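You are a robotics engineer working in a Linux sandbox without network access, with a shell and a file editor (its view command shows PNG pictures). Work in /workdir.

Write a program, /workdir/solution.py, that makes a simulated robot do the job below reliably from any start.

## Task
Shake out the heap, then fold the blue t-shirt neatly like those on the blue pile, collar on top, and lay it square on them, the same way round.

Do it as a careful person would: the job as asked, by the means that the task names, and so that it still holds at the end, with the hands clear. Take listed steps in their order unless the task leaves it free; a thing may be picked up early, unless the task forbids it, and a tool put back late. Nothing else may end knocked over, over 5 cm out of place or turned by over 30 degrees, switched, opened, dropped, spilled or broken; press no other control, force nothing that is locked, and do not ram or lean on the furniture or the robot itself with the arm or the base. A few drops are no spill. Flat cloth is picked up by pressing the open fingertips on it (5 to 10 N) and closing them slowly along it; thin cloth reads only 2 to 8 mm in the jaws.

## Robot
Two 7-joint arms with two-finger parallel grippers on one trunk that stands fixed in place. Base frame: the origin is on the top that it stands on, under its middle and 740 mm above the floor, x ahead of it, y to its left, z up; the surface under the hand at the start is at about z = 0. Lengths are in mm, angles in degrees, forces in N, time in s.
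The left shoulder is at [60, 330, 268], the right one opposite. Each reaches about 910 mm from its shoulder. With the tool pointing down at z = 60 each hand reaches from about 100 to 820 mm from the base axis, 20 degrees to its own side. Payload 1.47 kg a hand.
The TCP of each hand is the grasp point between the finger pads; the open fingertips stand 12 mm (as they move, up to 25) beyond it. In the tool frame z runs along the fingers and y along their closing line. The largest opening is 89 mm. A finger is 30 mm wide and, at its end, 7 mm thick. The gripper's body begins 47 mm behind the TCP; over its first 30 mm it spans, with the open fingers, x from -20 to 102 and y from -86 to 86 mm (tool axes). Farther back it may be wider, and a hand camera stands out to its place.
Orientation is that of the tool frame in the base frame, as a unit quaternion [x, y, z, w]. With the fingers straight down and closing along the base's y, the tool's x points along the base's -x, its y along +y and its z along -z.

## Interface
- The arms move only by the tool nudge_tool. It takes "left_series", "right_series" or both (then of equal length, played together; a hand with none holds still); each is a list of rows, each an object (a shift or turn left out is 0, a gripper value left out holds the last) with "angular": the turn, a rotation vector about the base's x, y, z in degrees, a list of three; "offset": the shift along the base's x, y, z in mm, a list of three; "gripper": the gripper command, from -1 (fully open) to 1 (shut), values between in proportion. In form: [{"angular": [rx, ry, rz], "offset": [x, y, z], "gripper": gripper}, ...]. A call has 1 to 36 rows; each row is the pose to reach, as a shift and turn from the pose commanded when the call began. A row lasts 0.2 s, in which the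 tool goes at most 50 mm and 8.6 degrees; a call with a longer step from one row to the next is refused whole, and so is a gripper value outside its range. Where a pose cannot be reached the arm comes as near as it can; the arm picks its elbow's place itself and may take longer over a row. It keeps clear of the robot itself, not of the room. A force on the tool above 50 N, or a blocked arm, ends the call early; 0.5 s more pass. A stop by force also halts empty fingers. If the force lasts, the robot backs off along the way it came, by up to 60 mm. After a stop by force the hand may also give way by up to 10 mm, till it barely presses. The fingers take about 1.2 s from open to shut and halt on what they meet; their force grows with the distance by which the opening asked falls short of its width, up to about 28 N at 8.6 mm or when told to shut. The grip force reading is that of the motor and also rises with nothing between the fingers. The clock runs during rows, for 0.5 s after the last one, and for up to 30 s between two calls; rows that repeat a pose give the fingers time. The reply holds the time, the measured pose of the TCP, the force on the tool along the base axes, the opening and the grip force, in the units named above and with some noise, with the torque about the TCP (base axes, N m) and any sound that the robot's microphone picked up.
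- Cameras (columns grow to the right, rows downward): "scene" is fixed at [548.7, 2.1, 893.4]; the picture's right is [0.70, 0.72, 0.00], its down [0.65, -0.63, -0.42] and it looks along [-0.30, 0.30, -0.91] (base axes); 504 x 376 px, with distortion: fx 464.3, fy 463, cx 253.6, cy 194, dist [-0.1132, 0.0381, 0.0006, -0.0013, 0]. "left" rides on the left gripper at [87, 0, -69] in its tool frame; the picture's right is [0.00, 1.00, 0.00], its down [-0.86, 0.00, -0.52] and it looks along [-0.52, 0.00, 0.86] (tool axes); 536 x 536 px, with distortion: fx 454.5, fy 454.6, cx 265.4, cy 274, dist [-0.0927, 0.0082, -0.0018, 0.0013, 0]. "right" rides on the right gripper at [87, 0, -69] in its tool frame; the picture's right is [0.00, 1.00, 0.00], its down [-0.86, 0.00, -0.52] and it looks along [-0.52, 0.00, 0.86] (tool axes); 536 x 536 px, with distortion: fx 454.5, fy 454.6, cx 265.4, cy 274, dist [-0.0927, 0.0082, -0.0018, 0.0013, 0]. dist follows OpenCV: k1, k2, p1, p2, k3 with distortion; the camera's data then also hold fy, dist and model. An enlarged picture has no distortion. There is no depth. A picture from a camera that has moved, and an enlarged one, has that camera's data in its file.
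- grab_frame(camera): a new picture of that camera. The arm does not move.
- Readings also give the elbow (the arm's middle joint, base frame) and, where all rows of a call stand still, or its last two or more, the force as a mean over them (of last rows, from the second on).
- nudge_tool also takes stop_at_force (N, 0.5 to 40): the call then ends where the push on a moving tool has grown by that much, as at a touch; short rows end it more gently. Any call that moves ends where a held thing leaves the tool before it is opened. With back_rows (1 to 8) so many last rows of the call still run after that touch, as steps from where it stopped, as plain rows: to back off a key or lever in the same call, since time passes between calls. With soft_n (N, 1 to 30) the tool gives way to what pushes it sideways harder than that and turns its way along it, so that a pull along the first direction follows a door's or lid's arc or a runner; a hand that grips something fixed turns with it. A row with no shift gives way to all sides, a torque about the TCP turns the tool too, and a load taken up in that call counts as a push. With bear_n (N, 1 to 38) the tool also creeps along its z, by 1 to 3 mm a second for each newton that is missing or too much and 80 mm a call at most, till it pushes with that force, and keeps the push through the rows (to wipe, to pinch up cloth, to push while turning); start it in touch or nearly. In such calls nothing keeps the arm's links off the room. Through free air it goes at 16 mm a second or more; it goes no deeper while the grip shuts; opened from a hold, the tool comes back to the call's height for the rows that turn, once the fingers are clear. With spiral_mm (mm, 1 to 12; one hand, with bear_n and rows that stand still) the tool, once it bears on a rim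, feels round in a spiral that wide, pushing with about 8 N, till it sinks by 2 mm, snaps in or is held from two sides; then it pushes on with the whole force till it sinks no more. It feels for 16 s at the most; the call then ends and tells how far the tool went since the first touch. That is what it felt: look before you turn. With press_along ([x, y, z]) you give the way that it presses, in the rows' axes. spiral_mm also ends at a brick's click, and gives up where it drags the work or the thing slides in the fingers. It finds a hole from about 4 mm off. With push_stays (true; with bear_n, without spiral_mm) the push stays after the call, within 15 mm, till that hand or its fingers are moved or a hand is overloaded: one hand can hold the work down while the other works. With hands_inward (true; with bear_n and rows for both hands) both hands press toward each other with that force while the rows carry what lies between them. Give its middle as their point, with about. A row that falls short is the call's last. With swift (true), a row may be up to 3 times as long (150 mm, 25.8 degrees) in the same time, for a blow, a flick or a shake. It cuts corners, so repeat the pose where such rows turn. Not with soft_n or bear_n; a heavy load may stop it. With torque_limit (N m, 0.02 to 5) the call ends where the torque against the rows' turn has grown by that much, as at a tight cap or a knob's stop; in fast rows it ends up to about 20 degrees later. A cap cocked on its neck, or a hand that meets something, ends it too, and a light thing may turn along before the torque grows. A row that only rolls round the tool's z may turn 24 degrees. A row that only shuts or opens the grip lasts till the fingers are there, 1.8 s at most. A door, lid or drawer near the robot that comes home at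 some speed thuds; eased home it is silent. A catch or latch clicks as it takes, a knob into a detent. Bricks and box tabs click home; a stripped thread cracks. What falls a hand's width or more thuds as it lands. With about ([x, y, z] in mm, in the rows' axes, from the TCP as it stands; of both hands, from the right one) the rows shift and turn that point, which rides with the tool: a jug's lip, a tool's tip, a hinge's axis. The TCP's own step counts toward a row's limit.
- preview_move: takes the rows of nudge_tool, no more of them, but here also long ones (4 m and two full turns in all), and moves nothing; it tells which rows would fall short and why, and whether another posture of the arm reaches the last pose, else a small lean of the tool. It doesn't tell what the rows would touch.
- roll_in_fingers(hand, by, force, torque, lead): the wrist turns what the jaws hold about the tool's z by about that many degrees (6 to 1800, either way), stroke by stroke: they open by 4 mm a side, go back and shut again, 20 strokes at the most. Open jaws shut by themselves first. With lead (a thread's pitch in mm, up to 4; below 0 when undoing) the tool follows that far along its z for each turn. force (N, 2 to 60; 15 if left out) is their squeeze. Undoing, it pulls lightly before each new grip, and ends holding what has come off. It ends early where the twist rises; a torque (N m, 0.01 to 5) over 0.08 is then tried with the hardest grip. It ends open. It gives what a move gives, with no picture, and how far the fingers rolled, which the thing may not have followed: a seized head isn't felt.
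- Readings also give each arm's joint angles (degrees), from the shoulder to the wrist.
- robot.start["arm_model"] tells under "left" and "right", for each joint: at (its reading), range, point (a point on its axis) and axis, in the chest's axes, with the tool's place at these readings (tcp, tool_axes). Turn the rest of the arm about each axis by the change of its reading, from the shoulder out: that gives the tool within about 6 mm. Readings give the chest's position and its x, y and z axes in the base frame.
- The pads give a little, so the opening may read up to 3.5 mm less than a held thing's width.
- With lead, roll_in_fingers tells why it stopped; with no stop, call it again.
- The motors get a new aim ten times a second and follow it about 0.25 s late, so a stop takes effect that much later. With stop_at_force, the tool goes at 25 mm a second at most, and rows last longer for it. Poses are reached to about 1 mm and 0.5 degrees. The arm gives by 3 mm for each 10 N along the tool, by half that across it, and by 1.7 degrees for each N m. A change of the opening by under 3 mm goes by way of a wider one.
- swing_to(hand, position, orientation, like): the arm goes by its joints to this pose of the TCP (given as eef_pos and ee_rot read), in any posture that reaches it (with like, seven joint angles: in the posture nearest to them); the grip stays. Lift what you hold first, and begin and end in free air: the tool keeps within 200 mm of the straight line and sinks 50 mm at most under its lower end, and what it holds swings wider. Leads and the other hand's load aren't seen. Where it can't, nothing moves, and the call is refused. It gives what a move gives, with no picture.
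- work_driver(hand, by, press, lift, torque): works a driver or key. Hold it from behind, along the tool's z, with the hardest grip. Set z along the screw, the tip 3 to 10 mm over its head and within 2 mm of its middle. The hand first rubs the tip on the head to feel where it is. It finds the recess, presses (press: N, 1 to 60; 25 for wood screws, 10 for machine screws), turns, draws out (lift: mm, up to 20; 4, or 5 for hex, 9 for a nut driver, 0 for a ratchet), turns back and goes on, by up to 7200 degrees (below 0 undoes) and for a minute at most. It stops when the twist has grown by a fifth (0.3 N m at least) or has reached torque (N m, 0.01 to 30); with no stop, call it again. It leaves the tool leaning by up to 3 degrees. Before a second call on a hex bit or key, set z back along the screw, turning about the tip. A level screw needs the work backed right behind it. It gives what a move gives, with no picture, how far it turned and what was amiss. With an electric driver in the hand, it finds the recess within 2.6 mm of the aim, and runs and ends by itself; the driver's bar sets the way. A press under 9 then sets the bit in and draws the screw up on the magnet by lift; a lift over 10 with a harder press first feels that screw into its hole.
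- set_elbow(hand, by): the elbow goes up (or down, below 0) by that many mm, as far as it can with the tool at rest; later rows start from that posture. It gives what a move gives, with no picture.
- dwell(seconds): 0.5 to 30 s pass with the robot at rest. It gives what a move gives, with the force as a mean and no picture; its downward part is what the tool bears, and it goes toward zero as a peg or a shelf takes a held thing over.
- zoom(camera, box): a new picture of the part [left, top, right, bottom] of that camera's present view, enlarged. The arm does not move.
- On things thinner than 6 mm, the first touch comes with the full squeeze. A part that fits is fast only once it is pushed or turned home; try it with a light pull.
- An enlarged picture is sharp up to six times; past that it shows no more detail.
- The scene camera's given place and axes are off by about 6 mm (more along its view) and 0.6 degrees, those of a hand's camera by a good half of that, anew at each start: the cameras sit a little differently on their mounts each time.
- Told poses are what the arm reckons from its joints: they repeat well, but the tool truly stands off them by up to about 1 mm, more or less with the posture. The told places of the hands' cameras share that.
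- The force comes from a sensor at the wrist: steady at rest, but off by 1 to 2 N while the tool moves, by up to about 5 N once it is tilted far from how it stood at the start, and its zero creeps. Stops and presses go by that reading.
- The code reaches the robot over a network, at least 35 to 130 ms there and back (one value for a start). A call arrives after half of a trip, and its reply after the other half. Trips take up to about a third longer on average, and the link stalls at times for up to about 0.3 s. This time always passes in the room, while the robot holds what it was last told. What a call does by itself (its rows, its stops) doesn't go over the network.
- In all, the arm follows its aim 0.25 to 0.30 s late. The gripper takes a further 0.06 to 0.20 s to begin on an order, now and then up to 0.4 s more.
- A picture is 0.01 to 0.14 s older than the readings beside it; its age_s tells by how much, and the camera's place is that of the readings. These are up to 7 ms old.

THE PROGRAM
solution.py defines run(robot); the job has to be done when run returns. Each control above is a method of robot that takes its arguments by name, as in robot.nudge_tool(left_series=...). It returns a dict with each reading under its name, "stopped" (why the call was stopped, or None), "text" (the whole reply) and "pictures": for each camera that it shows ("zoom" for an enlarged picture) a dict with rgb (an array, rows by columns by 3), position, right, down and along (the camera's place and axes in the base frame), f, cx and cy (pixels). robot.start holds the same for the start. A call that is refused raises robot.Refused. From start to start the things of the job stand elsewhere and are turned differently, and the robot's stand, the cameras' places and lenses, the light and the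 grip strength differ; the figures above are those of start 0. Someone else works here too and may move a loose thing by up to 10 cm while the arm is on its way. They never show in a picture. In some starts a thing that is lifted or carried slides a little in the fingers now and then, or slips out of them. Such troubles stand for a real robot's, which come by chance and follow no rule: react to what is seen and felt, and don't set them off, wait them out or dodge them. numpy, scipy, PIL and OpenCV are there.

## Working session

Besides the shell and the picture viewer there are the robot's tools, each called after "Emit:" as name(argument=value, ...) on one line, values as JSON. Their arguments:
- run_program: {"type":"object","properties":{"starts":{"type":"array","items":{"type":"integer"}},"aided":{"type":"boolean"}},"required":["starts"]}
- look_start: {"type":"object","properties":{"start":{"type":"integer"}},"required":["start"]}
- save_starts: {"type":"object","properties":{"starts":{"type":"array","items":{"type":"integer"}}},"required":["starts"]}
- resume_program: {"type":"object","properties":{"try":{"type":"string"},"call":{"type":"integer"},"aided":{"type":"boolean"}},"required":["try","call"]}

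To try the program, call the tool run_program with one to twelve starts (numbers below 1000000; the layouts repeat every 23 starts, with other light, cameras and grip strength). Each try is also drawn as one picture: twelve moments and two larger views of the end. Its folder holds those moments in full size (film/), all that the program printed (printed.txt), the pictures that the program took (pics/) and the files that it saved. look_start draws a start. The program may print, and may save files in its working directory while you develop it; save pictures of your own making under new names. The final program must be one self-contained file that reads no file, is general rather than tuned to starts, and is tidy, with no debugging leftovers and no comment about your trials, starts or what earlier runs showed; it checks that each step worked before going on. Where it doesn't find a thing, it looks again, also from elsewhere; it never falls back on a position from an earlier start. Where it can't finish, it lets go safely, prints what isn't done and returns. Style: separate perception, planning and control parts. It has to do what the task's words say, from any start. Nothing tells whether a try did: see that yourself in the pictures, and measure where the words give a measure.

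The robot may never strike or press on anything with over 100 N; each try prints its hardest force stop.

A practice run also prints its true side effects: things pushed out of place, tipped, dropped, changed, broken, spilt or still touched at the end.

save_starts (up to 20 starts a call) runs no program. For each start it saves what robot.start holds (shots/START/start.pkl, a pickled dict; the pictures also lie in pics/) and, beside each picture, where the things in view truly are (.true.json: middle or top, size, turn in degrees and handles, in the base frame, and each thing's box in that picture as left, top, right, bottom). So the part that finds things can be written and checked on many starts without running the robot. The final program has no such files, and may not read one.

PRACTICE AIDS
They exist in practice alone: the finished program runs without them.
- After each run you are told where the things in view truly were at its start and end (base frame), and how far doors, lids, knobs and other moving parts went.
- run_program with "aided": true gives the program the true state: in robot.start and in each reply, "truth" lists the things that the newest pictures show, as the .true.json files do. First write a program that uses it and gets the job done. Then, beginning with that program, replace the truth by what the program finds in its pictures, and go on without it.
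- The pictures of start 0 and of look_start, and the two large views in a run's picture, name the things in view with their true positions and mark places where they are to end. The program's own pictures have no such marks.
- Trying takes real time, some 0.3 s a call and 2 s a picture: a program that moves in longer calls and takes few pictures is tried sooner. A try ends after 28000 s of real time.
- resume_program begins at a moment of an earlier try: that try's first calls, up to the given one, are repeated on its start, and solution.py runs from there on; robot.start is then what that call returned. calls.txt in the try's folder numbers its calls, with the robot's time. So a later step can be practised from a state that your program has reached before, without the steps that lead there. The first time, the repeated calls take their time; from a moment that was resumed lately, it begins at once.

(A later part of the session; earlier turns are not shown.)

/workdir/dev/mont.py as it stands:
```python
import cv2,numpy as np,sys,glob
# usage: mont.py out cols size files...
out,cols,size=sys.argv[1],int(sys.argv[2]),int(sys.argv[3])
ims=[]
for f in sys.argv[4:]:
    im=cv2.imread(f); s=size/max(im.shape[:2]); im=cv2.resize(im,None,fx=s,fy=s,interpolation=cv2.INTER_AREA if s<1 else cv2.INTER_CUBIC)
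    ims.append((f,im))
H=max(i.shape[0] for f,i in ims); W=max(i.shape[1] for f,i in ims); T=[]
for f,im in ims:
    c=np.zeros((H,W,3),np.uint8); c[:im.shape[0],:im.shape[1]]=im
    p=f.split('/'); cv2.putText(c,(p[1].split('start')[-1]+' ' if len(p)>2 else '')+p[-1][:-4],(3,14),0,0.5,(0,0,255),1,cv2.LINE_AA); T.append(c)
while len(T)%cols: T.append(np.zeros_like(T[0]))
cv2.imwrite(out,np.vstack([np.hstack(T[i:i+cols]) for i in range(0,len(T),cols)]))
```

View /workdir/view/a.png

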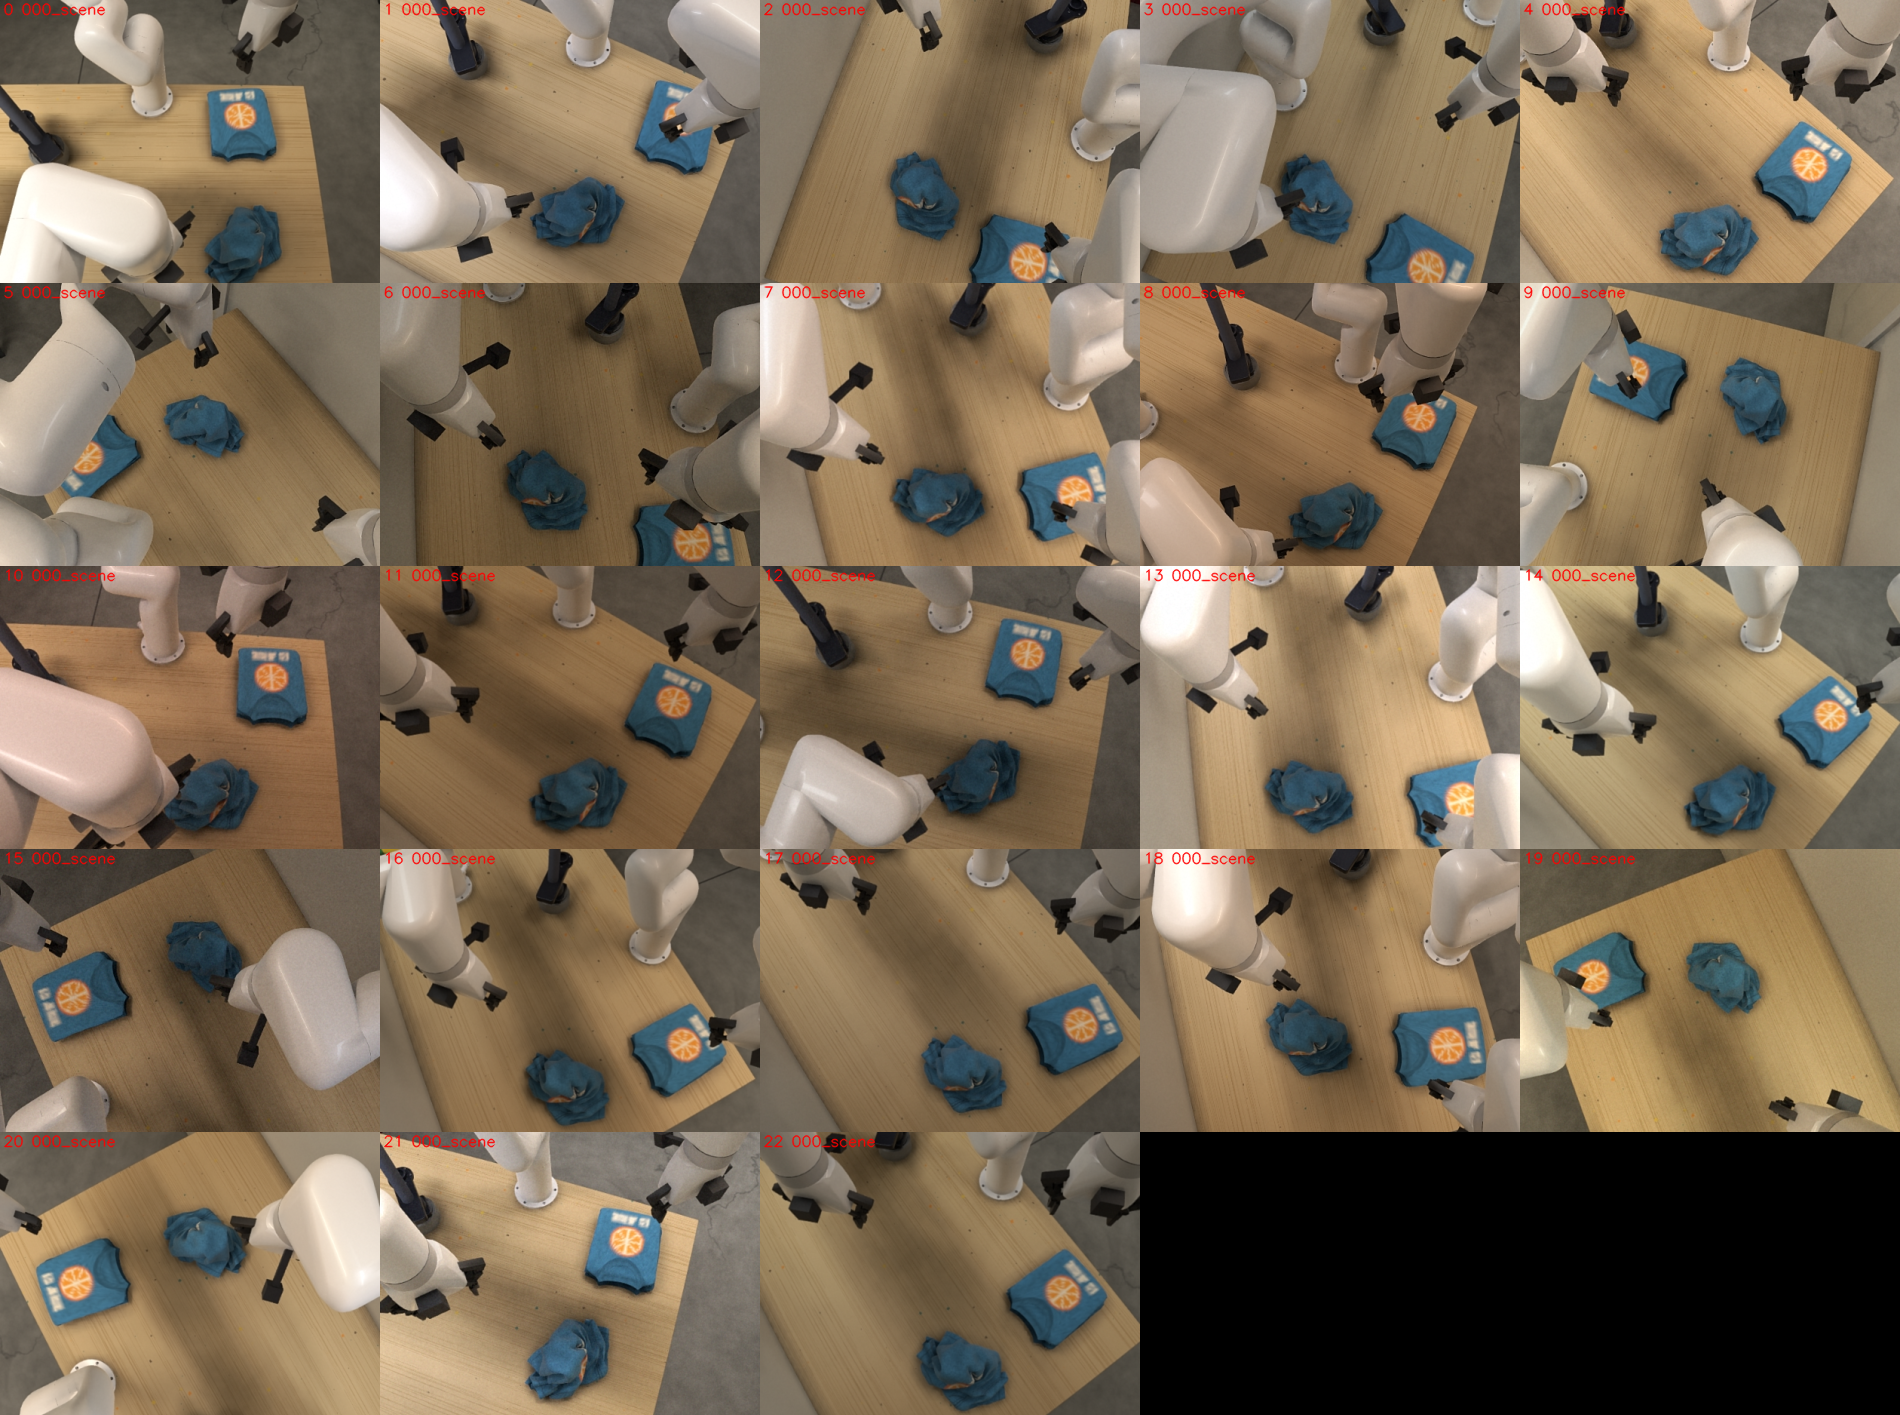

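```bash
cd /workdir; python3 dev/mont.py view/a.png 9 210 $(for s in 2300 2303 2305 2309 2310 2319; do ls runs/020_start$s/pics/*.png; done) && echo ok
```

```text
ok
```

View /workdir/view/a.png

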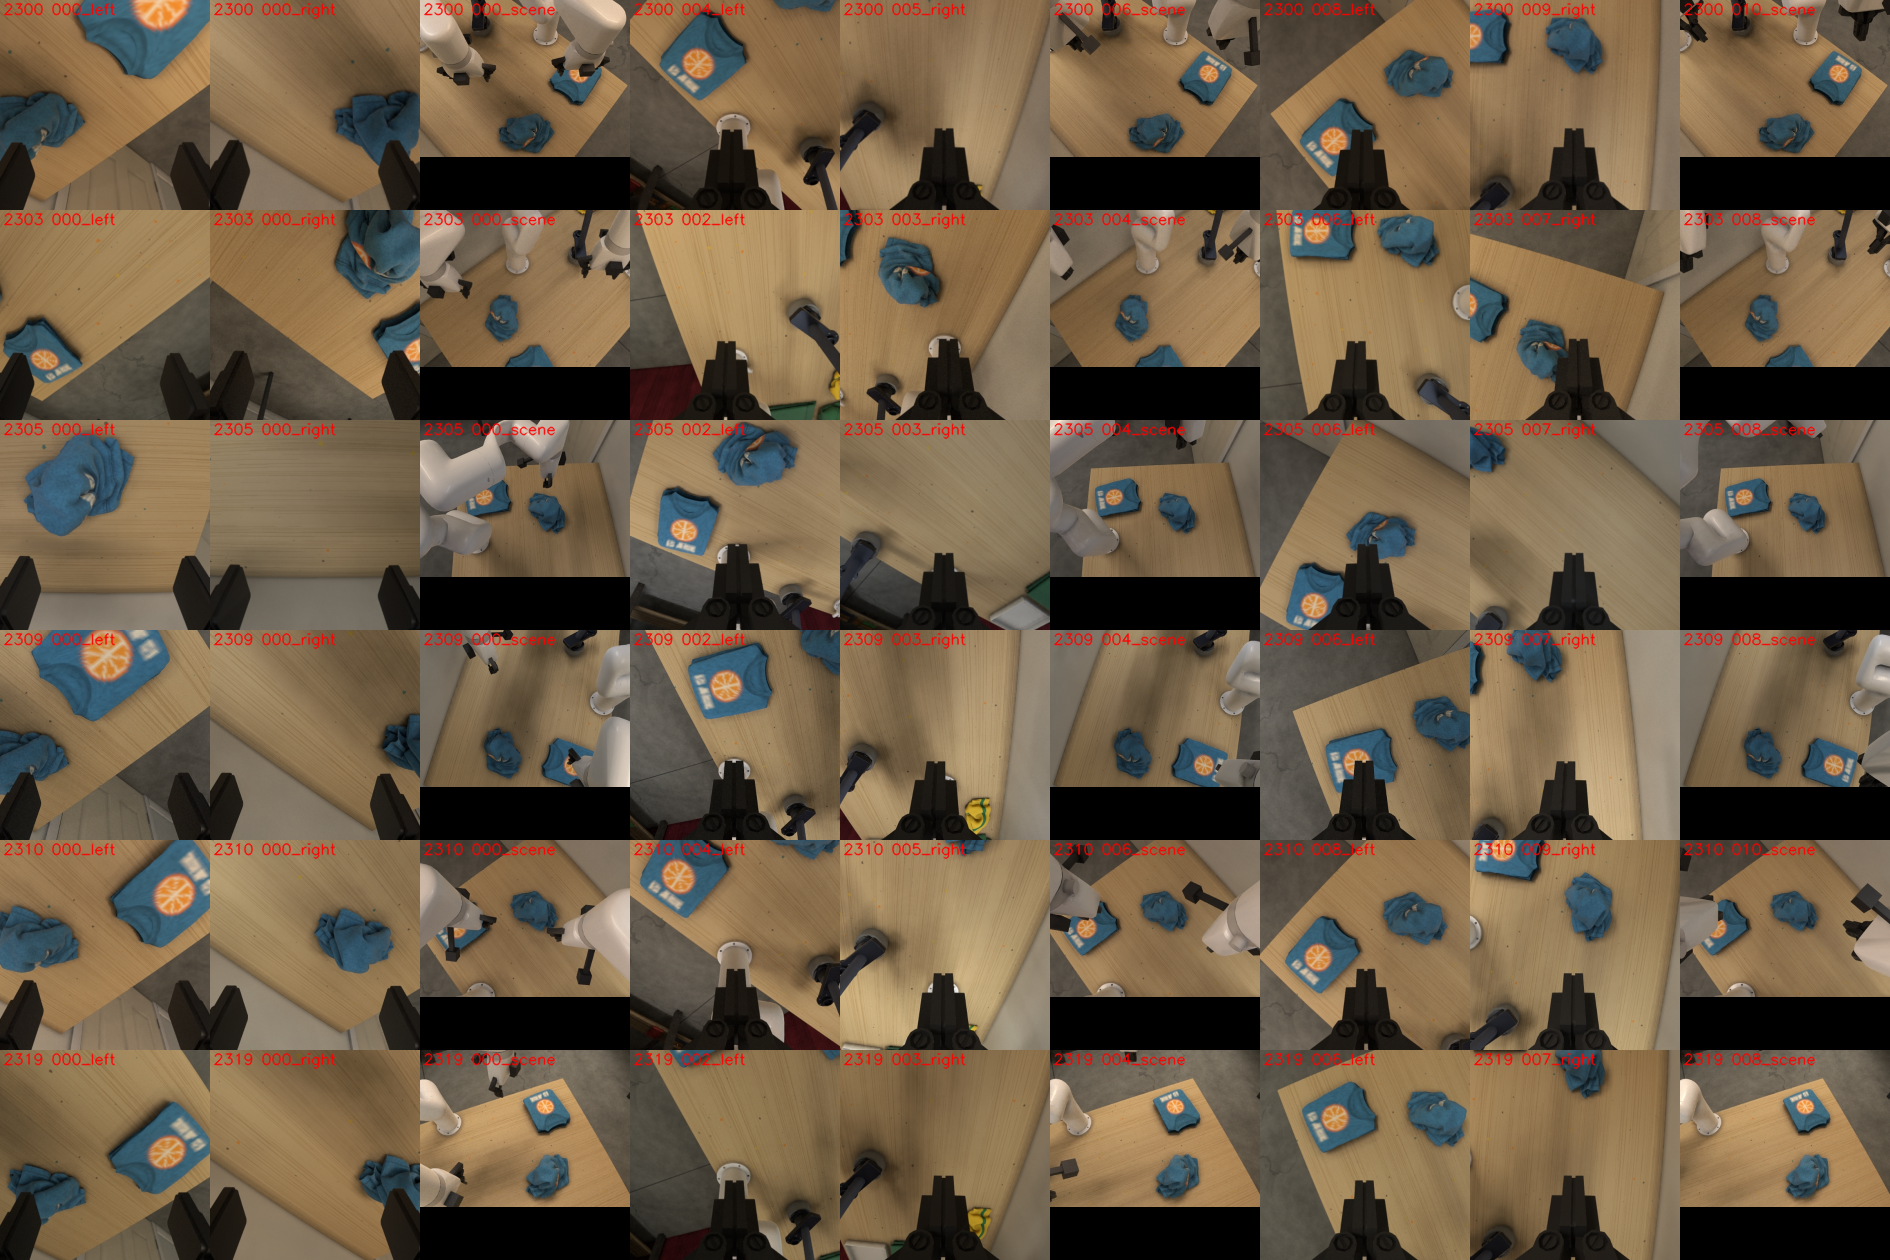

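```bash
cd /workdir; python3 dev/mont.py view/a.png 3 630 shots/6/pics/000_scene.png shots/13/pics/000_scene.png shots/4/pics/000_scene.png shots/20/pics/000_scene.png runs/021_start2/film/$(ls runs/021_start2/film | sed -n 4p) runs/021_start25/film/$(ls runs/021_start25/film | sed -n 4p); grep -h -B3 -A2 swing runs/021_start2/log.txt | head -40; head -20 runs/021_start2/calls.txt | cut -c1-200
```

```text
     l [565, 100, 200, -135, 0, 0, 34] F [0.0, 0.1, -0.1] gap 34.3 J [-17, 25, 50, 98, -20, 66, 83]
     r [366, -98, 200, -135, 0, 0, 34] F [0.1, 0.1, 0.0] gap 33.7 J [27, -14, 9, 136, 2, 57, -10]
posture [24. 18.  0. 99.  0. 63. 70.] 0.003139061548698233
[   4.5] t=5.8 swing stop=None []
     l [565, 100, 200, -135, 0, 0, 34] F [0.1, 0.1, -0.3] gap 34.3 J [24, 17, 0, 99, 0, 63, 69]
     r [366, -97, 200, -135, 0, 0, 34] F [0.0, 0.2, 0.1] gap 33.7 J [27, -14, 9, 136, 2, 57, -10]
posture [ 37. -14.   0. 137.   0.  58.  -8.] 0.0004000456298080659
[   6.4] t=6.8 swing stop=None []
     l [565, 100, 200, -135, 0, 0, 34] F [0.1, -0.1, -0.1] gap 34.3 J [24, 17, 0, 99, 0, 63, 70]
     r [366, -98, 200, -135, 0, 0, 34] F [-0.4, 0.3, 0.0] gap 33.7 J [36, -14, 0, 136, 0, 57, -8]
--
     l [563, 100, 199, -135, -8, -9, 34] F [-0.1, -0.2, -0.2] gap 34.3 J [18, 20, 1, 94, 10, 70, 61]
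     r [366, -98, 200, -135, 8, 8, 34] F [0.0, 0.0, 0.0] gap 33.7 J [36, -22, 0, 147, 2, 43, -10]
posture [20. 21.  0. 94. 12. 70. 61.] 0.01685752010620611
[  12.4] t=13.2 swing stop=None []
     l [563, 100, 200, -135, -8, -9, 34] F [0.3, 0.1, 0.1] gap 34.3 J [18, 20, 1, 94, 10, 70, 61]
     r [366, -98, 200, -135, 8, 8, 34] F [0.0, -0.2, 0.0] gap 33.7 J [36, -22, 0, 147, 2, 43, -10]
posture [ 36. -23.   0. 148.   3.  44. -11.] 0.03658822960264253
[  12.9] t=14.0 swing stop=None []
     l [563, 100, 200, -135, -8, -9, 34] F [0.3, 0.1, 0.0] gap 34.3 J [18, 20, 1, 94, 10, 70, 61]
     r [366, -98, 200, -135, 8, 8, 34] F [-0.1, -0.1, 0.0] gap 33.7 J [36, -22, 0, 147, 2, 43, -10]
--
     l [381, 283, 200, -135, 0, 0, 34] F [-0.1, -0.2, -0.2] gap 34.3 J [12, -27, -3, 147, -2, 59, 55]
     r [183, 86, 200, -135, 0, 0, 34] F [0.2, -0.3, -0.1] gap 33.7 J [46, -5, 26, 127, 3, 57, 26]
posture [  8. -27.   0. 147.  -0.  60.  54.] 0.13991151342106767
[  20.4] t=23.9 swing stop=None []
     l [381, 283, 200, -135, 0, 0, 34] F [0.1, 0.0, 0.0] gap 34.3 J [9, -27, 0, 147, 0, 59, 54]
     r [183, 86, 200, -135, 0, 0, 34] F [0.4, -0.2, -0.1] gap 33.7 J [46, -5, 26, 127, 3, 57, 26]
posture [ 74.  -5.   0. 127.   0.  58.  29.] 0.002842865204768039
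[  22.4] t=25.9 swing stop=None []
     l [381, 283, 200, -135, 0, 0, 34] F [0.0, -0.1, -0.3] gap 34.3 J [9, -27, 0, 147, 0, 59, 54]
     r [183, 86, 200, -135, 0, 0, 34] F [0.4, -0.5, -0.1] gap 33.7 J [72, -4, 1, 127, 0, 57, 28]
--
     l [380, 284, 200, -135, -8, -8, 34] F [0.4, 0.2, -0.2] gap 34.3 J [64, -38, -54, 140, -21, 71, 71]
     r [183, 87, 200, -135, 8, 8, 34] F [0.0, 0.2, 0.2] gap 33.7 J [71, -11, 4, 137, -6, 44, 35]
posture [  3. -21.   0. 141.   9.  67.  43.] 0.008479257335465359
[  28.6] t=34.3 swing stop=None []
     l [379, 284, 200, -135, -8, -8, 34] F [0.1, 0.2, -0.3] gap 34.3 J [2, -20, 0, 141, 9, 67, 43]
     r [182, 87, 200, -135, 8, 8, 34] F [-0.2, -0.1, 0.1] gap 33.7 J [71, -11, 4, 137, -6, 44, 35]
posture [ 76. -12.   0. 137.  -8.  45.  36.] 0.000563504992410888
1 4.0 s nudge_tool
2 5.8 s swing_to
3 6.8 s swing_to
4 10.4 s nudge_tool
5 11.4 s nudge_tool
6 12.4 s nudge_tool
7 13.2 s swing_to
8 14.0 s swing_to
9 18.3 s nudge_tool
10 19.7 s nudge_tool
11 22.2 s nudge_tool
12 23.9 s swing_to
13 25.9 s swing_to
14 30.3 s nudge_tool
15 31.3 s nudge_tool
16 32.3 s nudge_tool
17 34.3 s swing_to
18 35.1 s swing_to
19 39.1 s nudge_tool
20 40.5 s nudge_tool
```

View /workdir/view/a.png

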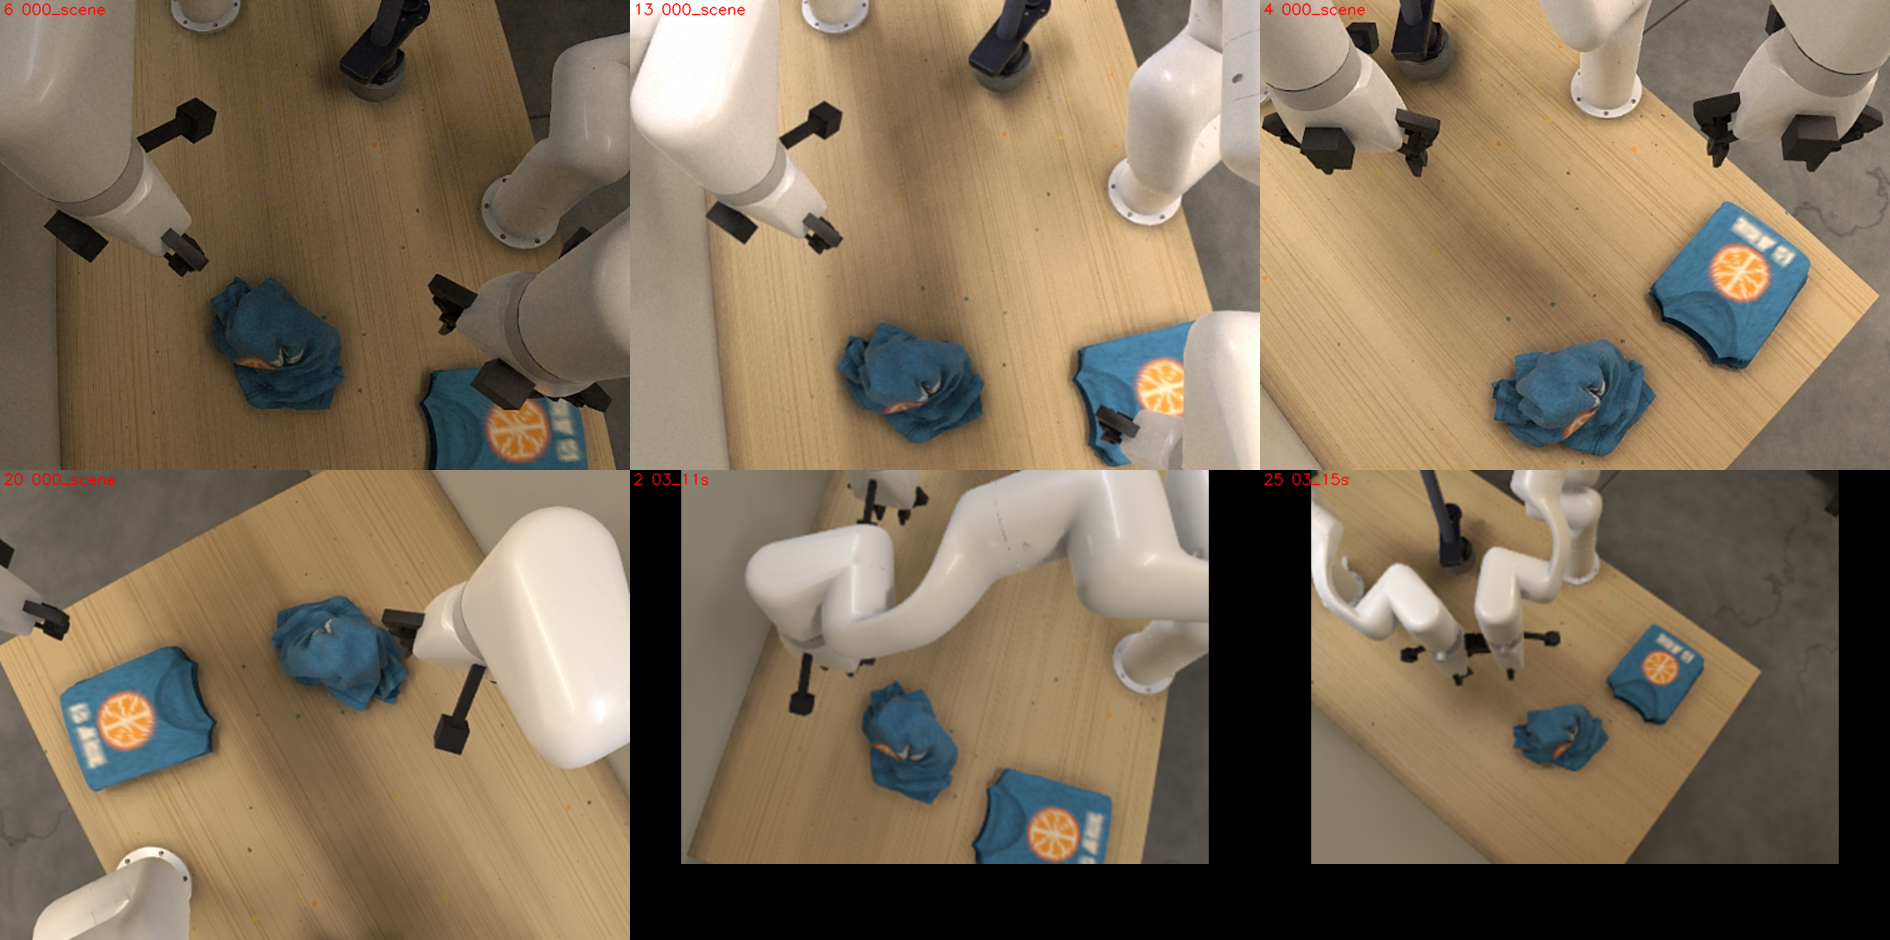

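```bash
cd /workdir; ls runs/019_start531/pics runs/009_start71/pics | grep png | tr '\n' ' '; python3 dev/mont.py view/a.png 7 270 $(for s in runs/019_start* runs/009_start{2,25,48,71,94,117,140,163,186,209,232,255}; do ls $s/pics/*left.png | grep -v 000_; done | head -49) && echo ok
```

```text
000_left.png 000_right.png 000_scene.png 010_left.png 011_right.png 018_left.png 025_left.png 026_right.png 033_left.png 000_left.png 000_right.png 000_scene.png 017_left.png 031_left.png ok
```

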